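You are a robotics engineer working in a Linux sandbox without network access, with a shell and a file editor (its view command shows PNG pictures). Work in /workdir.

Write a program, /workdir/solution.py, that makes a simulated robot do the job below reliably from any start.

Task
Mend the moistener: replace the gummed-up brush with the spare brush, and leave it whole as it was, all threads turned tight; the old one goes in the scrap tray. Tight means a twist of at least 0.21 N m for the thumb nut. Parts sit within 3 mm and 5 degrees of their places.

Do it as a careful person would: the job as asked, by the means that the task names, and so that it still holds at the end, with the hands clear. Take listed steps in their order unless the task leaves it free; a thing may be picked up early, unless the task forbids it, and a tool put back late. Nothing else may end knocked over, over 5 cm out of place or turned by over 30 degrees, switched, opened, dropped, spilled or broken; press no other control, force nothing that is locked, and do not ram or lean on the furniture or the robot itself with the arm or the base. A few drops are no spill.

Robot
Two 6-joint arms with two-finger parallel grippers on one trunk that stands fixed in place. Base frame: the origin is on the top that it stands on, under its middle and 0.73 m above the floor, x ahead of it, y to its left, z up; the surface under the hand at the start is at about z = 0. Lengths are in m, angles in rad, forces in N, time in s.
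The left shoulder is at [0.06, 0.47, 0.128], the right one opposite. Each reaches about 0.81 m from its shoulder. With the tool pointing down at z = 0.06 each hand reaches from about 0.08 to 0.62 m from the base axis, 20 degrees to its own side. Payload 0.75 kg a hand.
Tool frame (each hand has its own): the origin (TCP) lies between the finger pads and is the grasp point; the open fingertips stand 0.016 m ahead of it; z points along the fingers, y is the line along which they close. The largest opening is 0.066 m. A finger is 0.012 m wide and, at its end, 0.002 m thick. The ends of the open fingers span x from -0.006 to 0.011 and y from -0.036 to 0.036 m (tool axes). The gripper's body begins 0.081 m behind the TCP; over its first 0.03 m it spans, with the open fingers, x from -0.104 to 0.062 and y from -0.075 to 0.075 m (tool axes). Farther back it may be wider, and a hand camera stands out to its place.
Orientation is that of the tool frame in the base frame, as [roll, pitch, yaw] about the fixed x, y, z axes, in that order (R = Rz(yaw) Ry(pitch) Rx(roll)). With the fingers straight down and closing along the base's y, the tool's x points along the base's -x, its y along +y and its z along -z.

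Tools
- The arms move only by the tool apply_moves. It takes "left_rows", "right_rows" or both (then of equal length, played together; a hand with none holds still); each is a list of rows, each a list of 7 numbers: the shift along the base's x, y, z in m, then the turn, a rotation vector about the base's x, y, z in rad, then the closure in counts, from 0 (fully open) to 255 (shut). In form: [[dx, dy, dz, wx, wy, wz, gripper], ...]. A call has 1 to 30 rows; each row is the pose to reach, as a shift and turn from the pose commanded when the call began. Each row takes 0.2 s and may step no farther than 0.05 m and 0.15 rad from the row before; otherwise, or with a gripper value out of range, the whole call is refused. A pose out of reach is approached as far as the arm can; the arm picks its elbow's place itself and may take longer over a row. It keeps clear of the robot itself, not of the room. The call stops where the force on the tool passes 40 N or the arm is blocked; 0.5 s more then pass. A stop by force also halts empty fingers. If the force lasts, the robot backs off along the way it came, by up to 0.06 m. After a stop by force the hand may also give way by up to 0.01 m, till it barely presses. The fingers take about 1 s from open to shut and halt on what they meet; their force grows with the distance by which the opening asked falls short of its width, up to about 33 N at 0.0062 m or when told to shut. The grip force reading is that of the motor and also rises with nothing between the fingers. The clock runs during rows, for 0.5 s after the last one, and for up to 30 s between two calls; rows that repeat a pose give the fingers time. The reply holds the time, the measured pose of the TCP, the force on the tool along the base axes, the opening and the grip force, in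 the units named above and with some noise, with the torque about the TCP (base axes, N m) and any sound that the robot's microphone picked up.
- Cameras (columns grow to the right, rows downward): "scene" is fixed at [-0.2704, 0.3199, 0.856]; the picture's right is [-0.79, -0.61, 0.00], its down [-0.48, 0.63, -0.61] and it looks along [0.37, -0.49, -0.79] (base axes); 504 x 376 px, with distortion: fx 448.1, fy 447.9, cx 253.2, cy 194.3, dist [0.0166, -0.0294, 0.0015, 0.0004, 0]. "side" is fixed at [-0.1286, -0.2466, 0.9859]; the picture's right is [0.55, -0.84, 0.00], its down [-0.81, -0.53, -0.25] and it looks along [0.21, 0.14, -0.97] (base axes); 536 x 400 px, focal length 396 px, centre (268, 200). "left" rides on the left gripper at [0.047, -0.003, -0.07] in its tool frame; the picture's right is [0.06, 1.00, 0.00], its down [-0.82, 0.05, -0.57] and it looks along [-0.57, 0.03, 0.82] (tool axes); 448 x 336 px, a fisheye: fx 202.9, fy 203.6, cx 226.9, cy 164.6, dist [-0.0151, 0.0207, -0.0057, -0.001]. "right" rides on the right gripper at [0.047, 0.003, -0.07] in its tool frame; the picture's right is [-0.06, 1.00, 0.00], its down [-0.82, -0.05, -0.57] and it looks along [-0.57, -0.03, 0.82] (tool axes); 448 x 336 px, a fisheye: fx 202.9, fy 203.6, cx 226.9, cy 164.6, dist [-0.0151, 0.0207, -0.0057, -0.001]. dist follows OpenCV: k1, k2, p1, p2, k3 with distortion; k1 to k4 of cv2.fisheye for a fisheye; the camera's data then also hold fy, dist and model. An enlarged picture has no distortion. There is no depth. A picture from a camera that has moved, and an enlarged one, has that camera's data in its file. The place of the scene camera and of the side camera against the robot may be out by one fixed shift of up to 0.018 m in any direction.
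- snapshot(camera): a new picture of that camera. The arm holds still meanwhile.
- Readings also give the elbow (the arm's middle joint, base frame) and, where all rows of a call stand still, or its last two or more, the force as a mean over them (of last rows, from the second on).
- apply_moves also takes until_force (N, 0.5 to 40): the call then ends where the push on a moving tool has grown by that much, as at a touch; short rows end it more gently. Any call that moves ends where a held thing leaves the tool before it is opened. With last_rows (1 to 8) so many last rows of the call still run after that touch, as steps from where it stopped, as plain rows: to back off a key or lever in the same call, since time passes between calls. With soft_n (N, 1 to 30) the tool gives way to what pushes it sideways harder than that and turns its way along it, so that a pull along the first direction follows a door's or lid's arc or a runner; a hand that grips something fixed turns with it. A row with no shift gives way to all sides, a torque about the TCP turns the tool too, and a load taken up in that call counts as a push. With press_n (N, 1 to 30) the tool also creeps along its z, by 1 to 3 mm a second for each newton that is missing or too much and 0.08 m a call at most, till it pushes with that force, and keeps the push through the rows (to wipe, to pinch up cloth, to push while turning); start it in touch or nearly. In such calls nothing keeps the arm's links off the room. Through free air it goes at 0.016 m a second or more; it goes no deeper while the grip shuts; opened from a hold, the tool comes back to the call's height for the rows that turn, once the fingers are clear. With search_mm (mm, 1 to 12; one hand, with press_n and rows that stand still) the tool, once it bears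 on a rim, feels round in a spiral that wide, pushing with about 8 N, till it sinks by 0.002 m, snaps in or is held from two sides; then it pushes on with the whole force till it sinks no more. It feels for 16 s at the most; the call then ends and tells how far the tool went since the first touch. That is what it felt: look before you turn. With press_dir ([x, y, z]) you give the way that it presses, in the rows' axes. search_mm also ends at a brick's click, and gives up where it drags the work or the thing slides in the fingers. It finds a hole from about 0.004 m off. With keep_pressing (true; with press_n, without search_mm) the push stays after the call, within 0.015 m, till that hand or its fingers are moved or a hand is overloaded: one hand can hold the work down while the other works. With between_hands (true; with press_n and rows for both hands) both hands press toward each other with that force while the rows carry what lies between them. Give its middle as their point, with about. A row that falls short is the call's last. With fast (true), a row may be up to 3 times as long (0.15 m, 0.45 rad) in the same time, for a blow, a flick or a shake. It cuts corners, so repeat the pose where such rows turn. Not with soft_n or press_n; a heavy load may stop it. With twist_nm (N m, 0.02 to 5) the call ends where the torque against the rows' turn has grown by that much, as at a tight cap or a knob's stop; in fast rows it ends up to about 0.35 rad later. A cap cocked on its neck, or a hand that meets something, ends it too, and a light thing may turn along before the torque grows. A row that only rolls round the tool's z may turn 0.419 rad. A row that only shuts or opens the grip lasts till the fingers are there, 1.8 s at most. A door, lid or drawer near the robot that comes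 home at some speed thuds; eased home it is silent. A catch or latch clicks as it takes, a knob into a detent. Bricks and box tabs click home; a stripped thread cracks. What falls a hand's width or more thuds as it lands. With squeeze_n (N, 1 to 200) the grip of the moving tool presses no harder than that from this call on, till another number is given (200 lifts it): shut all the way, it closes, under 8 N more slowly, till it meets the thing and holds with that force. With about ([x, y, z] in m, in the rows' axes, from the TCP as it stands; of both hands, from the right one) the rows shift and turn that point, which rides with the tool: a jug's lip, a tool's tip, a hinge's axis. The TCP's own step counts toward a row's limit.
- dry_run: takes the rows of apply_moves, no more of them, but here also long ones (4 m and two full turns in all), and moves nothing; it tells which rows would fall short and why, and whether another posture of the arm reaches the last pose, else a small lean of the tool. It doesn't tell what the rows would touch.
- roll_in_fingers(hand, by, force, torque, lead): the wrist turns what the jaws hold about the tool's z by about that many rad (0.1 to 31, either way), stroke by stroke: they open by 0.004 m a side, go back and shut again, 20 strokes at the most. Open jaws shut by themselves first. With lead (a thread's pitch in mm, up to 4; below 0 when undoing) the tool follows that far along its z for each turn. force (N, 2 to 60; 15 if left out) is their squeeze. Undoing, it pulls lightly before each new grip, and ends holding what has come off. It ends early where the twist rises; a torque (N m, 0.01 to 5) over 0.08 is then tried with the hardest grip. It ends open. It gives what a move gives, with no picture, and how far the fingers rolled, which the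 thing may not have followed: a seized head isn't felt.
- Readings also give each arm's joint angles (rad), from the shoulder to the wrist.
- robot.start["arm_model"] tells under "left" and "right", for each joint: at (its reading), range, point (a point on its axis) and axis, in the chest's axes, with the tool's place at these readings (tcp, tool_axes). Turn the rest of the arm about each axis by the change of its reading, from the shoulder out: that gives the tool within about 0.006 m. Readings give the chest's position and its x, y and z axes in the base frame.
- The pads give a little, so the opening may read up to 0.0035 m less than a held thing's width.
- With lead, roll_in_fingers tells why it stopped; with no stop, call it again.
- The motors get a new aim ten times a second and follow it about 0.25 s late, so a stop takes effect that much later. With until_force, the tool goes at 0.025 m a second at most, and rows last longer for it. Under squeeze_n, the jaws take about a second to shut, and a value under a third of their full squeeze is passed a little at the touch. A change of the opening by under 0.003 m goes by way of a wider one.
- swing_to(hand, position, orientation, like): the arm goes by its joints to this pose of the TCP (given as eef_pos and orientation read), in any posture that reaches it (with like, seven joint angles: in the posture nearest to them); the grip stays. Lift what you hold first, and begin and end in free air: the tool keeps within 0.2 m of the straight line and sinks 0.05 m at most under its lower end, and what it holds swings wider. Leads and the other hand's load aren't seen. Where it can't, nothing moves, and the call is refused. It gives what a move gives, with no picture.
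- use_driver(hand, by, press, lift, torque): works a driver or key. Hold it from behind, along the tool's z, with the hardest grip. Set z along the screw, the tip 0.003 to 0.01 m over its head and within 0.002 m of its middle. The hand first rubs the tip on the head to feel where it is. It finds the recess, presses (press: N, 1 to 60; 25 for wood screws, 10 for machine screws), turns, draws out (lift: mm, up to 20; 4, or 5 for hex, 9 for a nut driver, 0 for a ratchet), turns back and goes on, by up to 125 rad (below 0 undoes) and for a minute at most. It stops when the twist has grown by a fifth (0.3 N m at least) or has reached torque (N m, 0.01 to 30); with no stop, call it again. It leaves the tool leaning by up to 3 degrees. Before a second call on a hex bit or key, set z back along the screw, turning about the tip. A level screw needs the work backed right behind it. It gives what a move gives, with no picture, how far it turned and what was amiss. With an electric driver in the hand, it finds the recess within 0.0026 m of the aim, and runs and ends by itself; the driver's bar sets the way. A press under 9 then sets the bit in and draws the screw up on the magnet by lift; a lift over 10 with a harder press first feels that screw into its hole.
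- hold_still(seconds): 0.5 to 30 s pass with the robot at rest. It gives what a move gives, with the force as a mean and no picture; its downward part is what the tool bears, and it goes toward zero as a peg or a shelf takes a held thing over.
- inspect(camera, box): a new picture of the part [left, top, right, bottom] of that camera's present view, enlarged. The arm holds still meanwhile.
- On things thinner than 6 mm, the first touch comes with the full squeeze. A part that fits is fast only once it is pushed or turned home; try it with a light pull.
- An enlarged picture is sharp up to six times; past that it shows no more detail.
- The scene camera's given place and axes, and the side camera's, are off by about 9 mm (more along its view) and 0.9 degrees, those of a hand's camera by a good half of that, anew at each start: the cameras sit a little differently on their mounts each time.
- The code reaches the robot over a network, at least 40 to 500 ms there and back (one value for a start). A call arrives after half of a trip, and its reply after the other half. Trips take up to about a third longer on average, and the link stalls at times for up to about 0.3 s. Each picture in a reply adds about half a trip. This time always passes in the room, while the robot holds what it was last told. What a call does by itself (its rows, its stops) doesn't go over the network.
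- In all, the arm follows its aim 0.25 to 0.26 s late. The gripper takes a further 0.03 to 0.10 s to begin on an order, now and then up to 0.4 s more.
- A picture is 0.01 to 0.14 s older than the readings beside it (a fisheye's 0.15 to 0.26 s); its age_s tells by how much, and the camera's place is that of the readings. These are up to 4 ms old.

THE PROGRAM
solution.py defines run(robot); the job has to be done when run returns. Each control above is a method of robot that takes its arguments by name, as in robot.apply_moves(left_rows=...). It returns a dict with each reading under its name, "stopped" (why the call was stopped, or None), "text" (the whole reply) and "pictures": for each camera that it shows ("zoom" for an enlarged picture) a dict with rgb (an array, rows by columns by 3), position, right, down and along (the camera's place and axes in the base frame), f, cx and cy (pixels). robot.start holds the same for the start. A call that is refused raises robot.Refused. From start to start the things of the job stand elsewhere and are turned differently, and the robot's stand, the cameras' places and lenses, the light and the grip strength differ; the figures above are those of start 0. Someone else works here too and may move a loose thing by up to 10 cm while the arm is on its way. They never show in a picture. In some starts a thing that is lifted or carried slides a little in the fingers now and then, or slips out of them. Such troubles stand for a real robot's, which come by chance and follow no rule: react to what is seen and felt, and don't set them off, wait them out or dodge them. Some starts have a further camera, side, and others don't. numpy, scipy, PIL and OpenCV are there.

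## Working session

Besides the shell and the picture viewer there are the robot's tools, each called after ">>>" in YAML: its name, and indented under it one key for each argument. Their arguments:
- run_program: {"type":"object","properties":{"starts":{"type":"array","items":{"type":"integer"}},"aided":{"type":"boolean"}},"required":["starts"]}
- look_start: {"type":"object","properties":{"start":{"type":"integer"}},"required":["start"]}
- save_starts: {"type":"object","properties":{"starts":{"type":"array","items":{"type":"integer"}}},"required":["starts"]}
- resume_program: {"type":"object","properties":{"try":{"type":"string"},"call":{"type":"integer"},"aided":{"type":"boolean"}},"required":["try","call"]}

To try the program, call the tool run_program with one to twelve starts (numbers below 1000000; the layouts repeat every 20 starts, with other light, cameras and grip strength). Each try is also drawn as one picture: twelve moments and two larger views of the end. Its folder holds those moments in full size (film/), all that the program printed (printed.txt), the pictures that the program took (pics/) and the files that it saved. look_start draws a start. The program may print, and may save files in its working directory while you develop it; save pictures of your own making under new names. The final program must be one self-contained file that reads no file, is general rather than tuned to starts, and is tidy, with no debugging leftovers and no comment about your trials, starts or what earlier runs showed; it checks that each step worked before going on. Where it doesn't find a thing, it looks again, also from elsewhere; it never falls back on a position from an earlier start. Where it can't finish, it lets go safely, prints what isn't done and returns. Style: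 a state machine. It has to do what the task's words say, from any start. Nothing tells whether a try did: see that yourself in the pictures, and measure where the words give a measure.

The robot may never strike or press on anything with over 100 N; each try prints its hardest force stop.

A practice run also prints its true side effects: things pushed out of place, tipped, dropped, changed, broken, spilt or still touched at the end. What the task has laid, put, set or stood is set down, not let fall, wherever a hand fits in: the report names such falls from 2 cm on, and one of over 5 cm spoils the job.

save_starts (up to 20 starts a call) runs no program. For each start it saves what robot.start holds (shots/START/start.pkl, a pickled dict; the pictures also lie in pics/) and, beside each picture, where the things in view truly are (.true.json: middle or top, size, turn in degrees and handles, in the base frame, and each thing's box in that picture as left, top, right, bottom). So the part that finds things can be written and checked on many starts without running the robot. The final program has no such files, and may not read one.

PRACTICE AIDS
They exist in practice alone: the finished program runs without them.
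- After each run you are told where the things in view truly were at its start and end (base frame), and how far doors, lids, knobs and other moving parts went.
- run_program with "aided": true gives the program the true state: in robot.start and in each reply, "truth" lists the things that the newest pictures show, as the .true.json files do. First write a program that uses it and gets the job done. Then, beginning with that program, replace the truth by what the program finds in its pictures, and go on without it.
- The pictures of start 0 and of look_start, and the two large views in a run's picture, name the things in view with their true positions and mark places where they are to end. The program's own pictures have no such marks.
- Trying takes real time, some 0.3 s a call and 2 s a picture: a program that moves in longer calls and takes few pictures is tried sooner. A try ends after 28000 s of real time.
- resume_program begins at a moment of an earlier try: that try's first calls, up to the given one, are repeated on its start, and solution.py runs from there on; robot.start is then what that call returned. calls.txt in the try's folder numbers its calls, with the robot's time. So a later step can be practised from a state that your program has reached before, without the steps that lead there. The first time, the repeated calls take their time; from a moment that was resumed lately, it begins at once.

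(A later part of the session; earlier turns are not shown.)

>>> run_program:
  starts: [0,1,2,3,4,5,6,7,8,9,10,11]
  aided: true

```text
start 0: the program ran to its end; ended at 713 s after 534 calls; force stops 1, the hardest at 40 N; side effects: none; picture: runs/020_start0/film.png
truly, at the start (base frame, m): clean brush middle [0.158, -0.05, 0.044], turned -90.0 degrees; spare brush middle [0.062, -0.277, 0.042], turned -77.0 degrees; clean brush middle [0.222, -0.05, 0.044], turned -90.0 degrees; keeper plate middle [0.19, -0.05, 0.056], turned -90.0 degrees; thumb nut middle [0.19, -0.126, 0.055], turned -90.0 degrees; gummed-up brush middle [0.19, -0.05, 0.044], turned -90.0 degrees; wet scrap top [0.18, 0.19, 0.004], turned -90.0 degrees; leaflet middle [0.461, -0.028, 0.133], turned -70.0 degrees; scrap tray middle [0.18, 0.19, 0.02], turned -90.0 degrees; brush stand middle [0.062, -0.277, 0.01], turned -77.0 degrees; torch middle [0.55, -0.6, 0.022], turned -78.0 degrees
truly, at the end (base frame, m): clean brush middle [0.158, -0.05, 0.044], turned -90.0 degrees; spare brush middle [0.19, -0.05, 0.044], turned -90.0 degrees; clean brush middle [0.222, -0.05, 0.044], turned -90.0 degrees; keeper plate middle [0.19, -0.049, 0.056], turned -90.0 degrees; thumb nut middle [0.19, -0.126, 0.055], turned 67.0 degrees; gummed-up brush middle [0.179, 0.191, 0.04], turned -90.0 degrees; wet scrap top [0.18, 0.19, 0.004], turned -90.0 degrees; scrap tray middle [0.18, 0.19, 0.02], turned -90.0 degrees; brush stand middle [0.062, -0.277, 0.01], turned -77.0 degrees; leaflet middle [0.461, -0.028, 0.133], turned -70.0 degrees
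INJECT ('nut', 'park', 0.0) at call 111 [ 0.181 -0.127  0.111]
The thumb nut slipped from the fingers.
Setback in undo_nut: the thumb nut does not come off.
The moistener is mended.
calls 534 real 1237 {('undo_nut', 'thumb nut'): 3, ('park', 'thumb nut'): 2}

start 1: the program ran to its end; ended at 270 s after 145 calls; force stops 0; side effects: none; picture: runs/020_start1/film.png
truly, at the start (base frame, m): clean brush middle [0.258, -0.05, 0.044], turned -90.0 degrees; spare brush middle [0.299, -0.267, 0.042], turned -61.0 degrees; clean brush middle [0.322, -0.05, 0.044], turned -90.0 degrees; keeper plate middle [0.29, -0.05, 0.056], turned -90.0 degrees; thumb nut middle [0.29, -0.126, 0.055], turned -90.0 degrees; gummed-up brush middle [0.29, -0.05, 0.044], turned -90.0 degrees; wet scrap top [0.28, 0.19, 0.004], turned -90.0 degrees; scrap tray middle [0.28, 0.19, 0.02], turned -90.0 degrees; brush stand middle [0.299, -0.267, 0.01], turned -61.0 degrees; leaflet middle [0.619, -0.145, 0.133], turned -77.0 degrees
truly, at the end (base frame, m): clean brush middle [0.258, -0.05, 0.044], turned -90.0 degrees; spare brush middle [0.299, -0.267, 0.042], turned -61.0 degrees; clean brush middle [0.322, -0.05, 0.044], turned -90.0 degrees; keeper plate middle [0.29, -0.05, 0.056], turned -90.0 degrees; thumb nut middle [0.065, -0.124, 0.013], turned 144.0 degrees; gummed-up brush middle [0.29, -0.05, 0.044], turned -90.0 degrees; wet scrap top [0.28, 0.19, 0.004], turned -90.0 degrees; brush stand middle [0.299, -0.267, 0.01], turned -61.0 degrees; scrap tray middle [0.28, 0.19, 0.02], turned -90.0 degrees; leaflet middle [0.619, -0.145, 0.133], turned -77.0 degrees
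INJECT ('nut', 'park', 0.6) at call 129 [ 0.224 -0.129  0.095]
The thumb nut slipped from the fingers.
Setback in park: no hand can move the thumb nut from where it lies.
Setback in park: no hand can move the thumb nut from where it lies.
Setback in park: no hand can move the thumb nut from where it lies.
Setback in park: no hand can move the thumb nut from where it lies.
Setback in park: no hand can move the thumb nut from where it lies.
Setback in park: no hand can move the thumb nut from where it lies.
Setback in park: no hand can move the thumb nut from where it lies.
Not done: the gummed-up brush is not in the scrap tray; the spare brush is not in the moistener; the thumb nut is not tight.
calls 145 real 472 {('park', 'thumb nut'): 9}

start 2: the program ran to its end; ended at 778 s after 604 calls; force stops 0; side effects: none; picture: runs/020_start2/film.png
truly, at the start (base frame, m): clean brush middle [0.208, 0.05, 0.044], turned -90.0 degrees; spare brush middle [0.358, -0.159, 0.042], turned -76.0 degrees; clean brush middle [0.272, 0.05, 0.044], turned -90.0 degrees; keeper plate middle [0.24, 0.05, 0.056], turned -90.0 degrees; thumb nut middle [0.24, -0.026, 0.055], turned -90.0 degrees; gummed-up brush middle [0.24, 0.05, 0.044], turned -90.0 degrees; wet scrap top [0.23, 0.29, 0.004], turned -90.0 degrees; brush stand middle [0.358, -0.159, 0.01], turned -76.0 degrees; scrap tray middle [0.23, 0.29, 0.02], turned -90.0 degrees; leaflet middle [0.589, -0.022, 0.133], turned -80.0 degrees
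truly, at the end (base frame, m): clean brush middle [0.208, 0.05, 0.044], turned -90.0 degrees; spare brush middle [0.24, 0.049, 0.044], turned -90.0 degrees; clean brush middle [0.272, 0.05, 0.044], turned -90.0 degrees; keeper plate middle [0.239, 0.05, 0.056], turned -90.0 degrees; thumb nut middle [0.24, -0.026, 0.055], turned -92.0 degrees; gummed-up brush middle [0.229, 0.287, 0.04], turned -90.0 degrees; wet scrap top [0.23, 0.29, 0.004], turned -90.0 degrees; scrap tray middle [0.23, 0.29, 0.02], turned -90.0 degrees; brush stand middle [0.36, -0.158, 0.01], turned -77.0 degrees
INJECT ('plate', 'park', 0.0) at call 155 [0.248 0.109 0.125]
The keeper plate slipped from the fingers.
The keeper plate slipped from the fingers.
Setback in search: the left hand met something on its way.
The moistener is mended.
calls 604 real 1314 {('park', 'keeper plate'): 2, ('search', 'keeper plate'): 3, ('seat', 'keeper plate'): 2}

start 3: the program ran to its end; ended at 849 s after 574 calls; force stops 0; side effects: none; picture: runs/020_start3/film.png
truly, at the start (base frame, m): clean brush middle [0.208, 0.0, 0.044], turned -90.0 degrees; spare brush middle [0.296, -0.219, 0.042], turned -89.0 degrees; clean brush middle [0.272, 0.0, 0.044], turned -90.0 degrees; keeper plate middle [0.24, 0.0, 0.056], turned -90.0 degrees; thumb nut middle [0.24, -0.076, 0.055], turned -90.0 degrees; gummed-up brush middle [0.24, 0.0, 0.044], turned -90.0 degrees; wet scrap top [0.23, 0.24, 0.004], turned -90.0 degrees; leaflet middle [0.485, -0.096, 0.133], turned -79.0 degrees; brush stand middle [0.296, -0.219, 0.01], turned -89.0 degrees; scrap tray middle [0.23, 0.24, 0.02], turned -90.0 degrees
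truly, at the end (base frame, m): clean brush middle [0.208, 0.0, 0.044], turned -90.0 degrees; spare brush middle [0.24, -0.001, 0.044], turned -90.0 degrees; clean brush middle [0.272, 0.0, 0.044], turned -90.0 degrees; keeper plate middle [0.24, 0.0, 0.056], turned -90.0 degrees; thumb nut middle [0.24, -0.076, 0.055], turned -61.0 degrees; gummed-up brush middle [0.229, 0.239, 0.04], turned -90.0 degrees; wet scrap top [0.23, 0.24, 0.004], turned -90.0 degrees; scrap tray middle [0.23, 0.24, 0.02], turned -90.0 degrees; brush stand middle [0.297, -0.219, 0.01], turned -89.0 degrees; leaflet middle [0.485, -0.096, 0.133], turned -79.0 degrees
Setback in search: the brush stand is not to be seen.
INJECT ('plate', 'park', 0.35) at call 204 [0.245 0.149 0.131]
The keeper plate slipped from the fingers.
The moistener is mended.
calls 574 real 1348 {('search', 'brush stand'): 2, ('park', 'keeper plate'): 2}

start 4: the program ran to its end; ended at 777 s after 580 calls; force stops 0; side effects: none; picture: runs/020_start4/film.png
truly, at the start (base frame, m): clean brush middle [0.258, -0.1, 0.044], turned -90.0 degrees; spare brush middle [0.192, -0.26, 0.042], turned -59.0 degrees; clean brush middle [0.322, -0.1, 0.044], turned -90.0 degrees; keeper plate middle [0.29, -0.1, 0.056], turned -90.0 degrees; thumb nut middle [0.29, -0.176, 0.055], turned -90.0 degrees; gummed-up brush middle [0.29, -0.1, 0.044], turned -90.0 degrees; wet scrap top [0.28, 0.14, 0.004], turned -90.0 degrees; scrap tray middle [0.28, 0.14, 0.02], turned -90.0 degrees; brush stand middle [0.192, -0.26, 0.01], turned -59.0 degrees; leaflet middle [0.615, 0.005, 0.133], turned -81.0 degrees
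truly, at the end (base frame, m): clean brush middle [0.258, -0.1, 0.044], turned -90.0 degrees; spare brush middle [0.29, -0.1, 0.044], turned -90.0 degrees; clean brush middle [0.322, -0.1, 0.044], turned -90.0 degrees; keeper plate middle [0.29, -0.1, 0.056], turned -90.0 degrees; thumb nut middle [0.29, -0.176, 0.055], turned -81.0 degrees; gummed-up brush middle [0.279, 0.141, 0.04], turned -90.0 degrees; wet scrap top [0.28, 0.14, 0.004], turned -90.0 degrees; brush stand middle [0.192, -0.26, 0.01], turned -59.0 degrees; scrap tray middle [0.28, 0.14, 0.02], turned -90.0 degrees
INJECT ('old', 'scrap', 0.0) at call 210 [ 0.297 -0.106  0.153]
The gummed-up brush slipped from the fingers.
Setback in scrap: the gummed-up brush is not where it was.
The moistener is mended.
calls 580 real 1337 {('scrap', 'gummed-up brush'): 3, ('search', 'gummed-up brush'): 2}

start 5: the program ran to its end; ended at 1144 s after 889 calls; force stops 0; side effects: none; picture: runs/020_start5/film.png
truly, at the start (base frame, m): clean brush middle [0.208, 0.05, 0.044], turned -90.0 degrees; spare brush middle [0.203, -0.16, 0.042], turned -51.0 degrees; clean brush middle [0.272, 0.05, 0.044], turned -90.0 degrees; keeper plate middle [0.24, 0.05, 0.056], turned -90.0 degrees; thumb nut middle [0.24, -0.026, 0.055], turned -90.0 degrees; gummed-up brush middle [0.24, 0.05, 0.044], turned -90.0 degrees; wet scrap top [0.23, 0.29, 0.004], turned -90.0 degrees; scrap tray middle [0.23, 0.29, 0.02], turned -90.0 degrees; brush stand middle [0.203, -0.16, 0.01], turned -51.0 degrees; leaflet middle [0.534, 0.045, 0.133], turned -94.0 degrees
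truly, at the end (base frame, m): clean brush middle [0.208, 0.05, 0.044], turned -90.0 degrees; spare brush middle [0.24, 0.049, 0.044], turned -90.0 degrees; clean brush middle [0.272, 0.05, 0.044], turned -90.0 degrees; keeper plate middle [0.241, 0.05, 0.056], turned -90.0 degrees; thumb nut middle [0.24, -0.026, 0.055], turned -124.0 degrees; gummed-up brush middle [0.24, 0.3, 0.04], turned -88.0 degrees; wet scrap top [0.237, 0.304, 0.004], turned -89.0 degrees; scrap tray middle [0.237, 0.304, 0.02], turned -89.0 degrees; brush stand middle [0.203, -0.16, 0.01], turned -51.0 degrees; torch middle [0.6, -0.5, 0.022], turned -78.0 degrees
INJECT ('old', 'scrap', 0.5) at call 202 [0.237 0.141 0.156]
The gummed-up brush slipped from the fingers.
Setback in scrap: the gummed-up brush is not where it was.
Setback in seat: the spare brush does not go in.
The moistener is mended.
calls 889 real 1827 {('scrap', 'gummed-up brush'): 3, ('search', 'gummed-up brush'): 2, ('seat', 'spare brush'): 2}

start 6: the program ran to its end; ended at 1825 s after 1908 calls; force stops 0; side effects: none; picture: runs/020_start6/film.png
truly, at the start (base frame, m): clean brush middle [0.208, 0.0, 0.044], turned -90.0 degrees; spare brush middle [0.192, -0.208, 0.042], turned -106.0 degrees; clean brush middle [0.272, 0.0, 0.044], turned -90.0 degrees; keeper plate middle [0.24, 0.0, 0.056], turned -90.0 degrees; thumb nut middle [0.24, -0.076, 0.055], turned -90.0 degrees; gummed-up brush middle [0.24, 0.0, 0.044], turned -90.0 degrees; wet scrap top [0.23, 0.24, 0.004], turned -90.0 degrees; leaflet middle [0.435, -0.001, 0.133], turned -98.0 degrees; scrap tray middle [0.23, 0.24, 0.02], turned -90.0 degrees; brush stand middle [0.192, -0.208, 0.01], turned -106.0 degrees
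truly, at the end (base frame, m): clean brush middle [0.208, -0.001, 0.044], turned -90.0 degrees; spare brush middle [0.24, -0.001, 0.044], turned 91.0 degrees; clean brush middle [0.272, -0.001, 0.044], turned -90.0 degrees; keeper plate middle [0.398, 0.351, 0.018], turned -46.0 degrees; thumb nut middle [0.101, -0.167, 0.013], turned -63.0 degrees; gummed-up brush middle [0.23, 0.235, 0.04], turned -89.0 degrees; wet scrap top [0.23, 0.24, 0.004], turned -90.0 degrees; scrap tray middle [0.23, 0.24, 0.02], turned -90.0 degrees; brush stand middle [0.191, -0.208, 0.01], turned -106.0 degrees; leaflet middle [0.435, -0.001, 0.133], turned -98.0 degrees
INJECT ('spare', 'seat', 0.0) at call 244 [ 0.198 -0.208  0.093]
The spare brush slipped from the fingers.
Setback in seat: the keeper plate does not go in.
Setback in seat: the keeper plate does not go in.
Setback in seat: the keeper plate does not go in.
Setback in seat: the keeper plate does not go in.
Setback in seat: the keeper plate does not go in.
Setback in seat: the keeper plate does not go in.
Setback in seat: the keeper plate is not where it was.
solution.py:597: RuntimeWarning: invalid value encountered in divide
  score /= max(score.max(), 0.1 * len(skin[0]) * skin[2] * (evidence.view.focal[0] / distance) ** 2)
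Setback in seat: the keeper plate does not go in.
Not done: the keeper plate is not on; the thumb nut is not tight.
calls 1908 real 3407 {('park', 'keeper plate'): 8, ('seat', 'spare brush'): 2, ('seat', 'keeper plate'): 9}

start 7: the program ran to its end; ended at 834 s after 582 calls; force stops 0; side effects: none; picture: runs/020_start7/film.png
truly, at the start (base frame, m): clean brush middle [0.258, 0.0, 0.044], turned -90.0 degrees; spare brush middle [0.17, -0.204, 0.042], turned -73.0 degrees; clean brush middle [0.322, 0.0, 0.044], turned -90.0 degrees; keeper plate middle [0.29, 0.0, 0.056], turned -90.0 degrees; thumb nut middle [0.29, -0.076, 0.055], turned -90.0 degrees; gummed-up brush middle [0.29, 0.0, 0.044], turned -90.0 degrees; wet scrap top [0.28, 0.24, 0.004], turned -90.0 degrees; scrap tray middle [0.28, 0.24, 0.02], turned -90.0 degrees; leaflet middle [0.529, 0.041, 0.133], turned -76.0 degrees; brush stand middle [0.17, -0.204, 0.01], turned -73.0 degrees
truly, at the end (base frame, m): clean brush middle [0.258, 0.0, 0.044], turned -90.0 degrees; spare brush middle [0.29, -0.001, 0.044], turned -90.0 degrees; clean brush middle [0.322, 0.0, 0.044], turned -90.0 degrees; keeper plate middle [0.29, -0.001, 0.056], turned -90.0 degrees; thumb nut middle [0.29, -0.076, 0.055], turned -153.0 degrees; gummed-up brush middle [0.279, 0.236, 0.04], turned -89.0 degrees; wet scrap top [0.28, 0.24, 0.004], turned -90.0 degrees; scrap tray middle [0.28, 0.24, 0.02], turned -90.0 degrees; brush stand middle [0.17, -0.206, 0.01], turned -73.0 degrees
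INJECT ('spare', 'seat', 0.6) at call 244 [ 0.237 -0.084  0.143]
The spare brush slipped from the fingers.
The moistener is mended.
calls 582 real 1349 {('seat', 'spare brush'): 2}

start 8: the program ran to its end; ended at 383 s after 262 calls; force stops 0; side effects: none; picture: runs/020_start8/film.png
truly, at the start (base frame, m): clean brush middle [0.258, -0.05, 0.044], turned -90.0 degrees; spare brush middle [0.143, -0.182, 0.042], turned -88.0 degrees; clean brush middle [0.322, -0.05, 0.044], turned -90.0 degrees; keeper plate middle [0.29, -0.05, 0.056], turned -90.0 degrees; thumb nut middle [0.29, -0.126, 0.055], turned -90.0 degrees; gummed-up brush middle [0.29, -0.05, 0.044], turned -90.0 degrees; wet scrap top [0.28, 0.19, 0.004], turned -90.0 degrees; leaflet middle [0.496, 0.064, 0.133], turned -85.0 degrees; scrap tray middle [0.28, 0.19, 0.02], turned -90.0 degrees; brush stand middle [0.143, -0.182, 0.01], turned -88.0 degrees
truly, at the end (base frame, m): clean brush middle [0.258, -0.05, 0.044], turned -90.0 degrees; spare brush middle [0.305, -0.027, 0.063], turned -94.0 degrees; clean brush middle [0.323, -0.05, 0.044], turned -90.0 degrees; keeper plate middle [0.121, 0.138, 0.018], turned -90.0 degrees; thumb nut middle [0.227, -0.205, 0.013], turned -57.0 degrees; gummed-up brush middle [0.282, 0.19, 0.04], turned -93.0 degrees; wet scrap top [0.28, 0.19, 0.004], turned -90.0 degrees; scrap tray middle [0.28, 0.19, 0.02], turned -90.0 degrees; brush stand middle [0.143, -0.183, 0.01], turned -88.0 degrees; leaflet middle [0.496, 0.064, 0.133], turned -85.0 degrees
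INJECT ('spare', 'seat', 1.0) at call 250 [ 0.282 -0.056  0.143]
The spare brush slipped from the fingers.
Setback in park: no hand can move the spare brush from where it lies.
Setback in park: no hand can move the spare brush from where it lies.
Setback in park: no hand can move the spare brush from where it lies.
Setback in park: no hand can move the spare brush from where it lies.
Setback in park: no hand can move the spare brush from where it lies.
Setback in park: no hand can move the spare brush from where it lies.
Setback in park: no hand can move the spare brush from where it lies.
Setback in park: no hand can move the spare brush from where it lies.
Not done: the spare brush is not in the moistener; the keeper plate is not on; the thumb nut is not tight.
calls 262 real 679 {('park', 'spare brush'): 9}

start 9: the program ran to its end; ended at 724 s after 552 calls; force stops 0; side effects: none; picture: runs/020_start9/film.png
truly, at the start (base frame, m): clean brush middle [0.158, -0.1, 0.044], turned -90.0 degrees; spare brush middle [0.057, -0.248, 0.042], turned -121.0 degrees; clean brush middle [0.222, -0.1, 0.044], turned -90.0 degrees; keeper plate middle [0.19, -0.1, 0.056], turned -90.0 degrees; thumb nut middle [0.19, -0.176, 0.055], turned -90.0 degrees; gummed-up brush middle [0.19, -0.1, 0.044], turned -90.0 degrees; wet scrap top [0.18, 0.14, 0.004], turned -90.0 degrees; torch middle [0.55, -0.65, 0.022], turned -78.0 degrees; scrap tray middle [0.18, 0.14, 0.02], turned -90.0 degrees
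truly, at the end (base frame, m): clean brush middle [0.158, -0.1, 0.044], turned -90.0 degrees; spare brush middle [0.19, -0.1, 0.044], turned -90.0 degrees; clean brush middle [0.222, -0.1, 0.044], turned -90.0 degrees; keeper plate middle [0.19, -0.1, 0.056], turned -90.0 degrees; thumb nut middle [0.19, -0.176, 0.055], turned -95.0 degrees; gummed-up brush middle [0.18, 0.138, 0.04], turned -90.0 degrees; wet scrap top [0.18, 0.14, 0.004], turned -90.0 degrees; brush stand middle [0.057, -0.248, 0.01], turned -121.0 degrees; scrap tray middle [0.18, 0.14, 0.02], turned -90.0 degrees; leaflet middle [0.466, -0.015, 0.133], turned -75.0 degrees
INJECT ('plate', 'seat', 0.7) at call 325 [ 0.217 -0.138  0.12 ]
Setback in seat: the right hand fell short of its goal.
The moistener is mended.
calls 552 real 1141 {('park', 'keeper plate'): 2, ('seat', 'keeper plate'): 2}

start 10: the program ran to its end; ended at 693 s after 417 calls; force stops 0; side effects: none; picture: runs/020_start10/film.png
truly, at the start (base frame, m): clean brush middle [0.158, -0.1, 0.044], turned -90.0 degrees; spare brush middle [0.186, -0.348, 0.042], turned -93.0 degrees; clean brush middle [0.222, -0.1, 0.044], turned -90.0 degrees; keeper plate middle [0.19, -0.1, 0.056], turned -90.0 degrees; thumb nut middle [0.19, -0.176, 0.055], turned -90.0 degrees; gummed-up brush middle [0.19, -0.1, 0.044], turned -90.0 degrees; wet scrap top [0.18, 0.14, 0.004], turned -90.0 degrees; brush stand middle [0.186, -0.348, 0.01], turned -93.0 degrees; torch middle [0.55, -0.65, 0.022], turned -78.0 degrees; leaflet middle [0.415, -0.13, 0.133], turned -102.0 degrees
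truly, at the end (base frame, m): clean brush middle [0.158, -0.1, 0.044], turned -90.0 degrees; spare brush middle [0.19, -0.1, 0.044], turned -90.0 degrees; clean brush middle [0.222, -0.1, 0.044], turned -90.0 degrees; keeper plate middle [0.19, -0.1, 0.056], turned -90.0 degrees; thumb nut middle [0.235, -0.237, 0.013], turned 18.0 degrees; gummed-up brush middle [0.179, 0.133, 0.04], turned -91.0 degrees; wet scrap top [0.18, 0.14, 0.004], turned -90.0 degrees; brush stand middle [0.187, -0.347, 0.01], turned -93.0 degrees; leaflet middle [0.415, -0.13, 0.133], turned -102.0 degrees; scrap tray middle [0.18, 0.14, 0.02], turned -90.0 degrees
INJECT ('nut', 'seat', 1.0) at call 406 [ 0.193 -0.178  0.133]
The thumb nut slipped from the fingers.
Setback in park: no hand can move the thumb nut from where it lies.
Setback in park: no hand can move the thumb nut from where it lies.
Setback in park: no hand can move the thumb nut from where it lies.
Setback in park: no hand can move the thumb nut from where it lies.
Setback in park: no hand can move the thumb nut from where it lies.
Setback in park: no hand can move the thumb nut from where it lies.
Setback in park: no hand can move the thumb nut from where it lies.
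Not done: the thumb nut is not tight.
calls 417 real 1060 {('park', 'thumb nut'): 9}

start 11: the program ran to its end; ended at 870 s after 499 calls; force stops 0; side effects: none; picture: runs/020_start11/film.png
truly, at the start (base frame, m): clean brush middle [0.258, 0.05, 0.044], turned -90.0 degrees; spare brush middle [0.414, -0.087, 0.042], turned -104.0 degrees; clean brush middle [0.322, 0.05, 0.044], turned -90.0 degrees; keeper plate middle [0.29, 0.05, 0.056], turned -90.0 degrees; thumb nut middle [0.29, -0.026, 0.055], turned -90.0 degrees; gummed-up brush middle [0.29, 0.05, 0.044], turned -90.0 degrees; wet scrap top [0.28, 0.29, 0.004], turned -90.0 degrees; brush stand middle [0.414, -0.087, 0.01], turned -104.0 degrees; scrap tray middle [0.28, 0.29, 0.02], turned -90.0 degrees; leaflet middle [0.633, 0.087, 0.133], turned -103.0 degrees
truly, at the end (base frame, m): clean brush middle [0.258, 0.05, 0.044], turned -90.0 degrees; spare brush middle [0.291, 0.05, 0.044], turned -90.0 degrees; clean brush middle [0.322, 0.05, 0.044], turned -90.0 degrees; keeper plate middle [0.29, 0.051, 0.056], turned -90.0 degrees; thumb nut middle [0.29, -0.026, 0.055], turned -112.0 degrees; gummed-up brush middle [0.262, 0.321, 0.012], turned 180.0 degrees; wet scrap top [0.28, 0.292, 0.004], turned -90.0 degrees; scrap tray middle [0.28, 0.292, 0.02], turned -90.0 degrees; brush stand middle [0.414, -0.087, 0.01], turned -104.0 degrees
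INJECT ('old', 'scrap', 0.8) at call 203 [0.282 0.235 0.123]
The gummed-up brush slipped from the fingers.
The moistener is mended.
calls 499 real 1295 {}
```

```bash
cd /workdir && ls && wc -l src/*.py && cat mk.sh && ls runs | tail -30
```

```text
__pycache__
an1.py
an2.py
an3.py
an4.py
cal.py
col.py
common.py
cpv.py
dev.py
devrun.py
devrun_draft.py
dims.py
dims2.py
ev.py
exp1.py
exp10.py
exp2.py
exp3.py
exp4.py
exp5.py
exp6.py
exp7.py
exp8.py
exp9.py
fing.py
fing2.py
meas015.pkl
mk.sh
mont.py
ms.py
mv.py
pics
r1.py
r2.py
reach.py
replay.py
resume.pkl
runs
shots
showlog.py
smoke.py
solution.py
src
start0
t1.py
t2.py
t3.py
t4.py
t5.py
t6.py
t7.py
t8.py
th.py
thunt.py
tools_list.py
vm.py
   207 src/arm.py
    82 src/devlog.py
     3 src/drops1.py
   115 src/find.py
   257 src/fit.py
   112 src/geom.py
    28 src/inject.py
   610 src/job.py
   375 src/job_draft.py
    76 src/models.py
    78 src/vision.py
   216 src/world.py
  2159 total
#!/bin/bash
cd /workdir; cat src/geom.py src/vision.py src/fit.py src/models.py src/find.py src/world.py src/arm.py src/job.py src/devlog.py "$@" > solution.py; python3 -m py_compile solution.py; python3 -m pyflakes solution.py 2>/dev/null; date
017_start1
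017_start14
017_start15
017_start2
017_start6
017_start7
018_start10
018_start11
018_start12
018_start13
018_start16
018_start17
018_start18
018_start19
018_start3
018_start5
018_start8
018_start9
020_start0
020_start1
020_start10
020_start11
020_start2
020_start3
020_start4
020_start5
020_start6
020_start7
020_start8
020_start9
```

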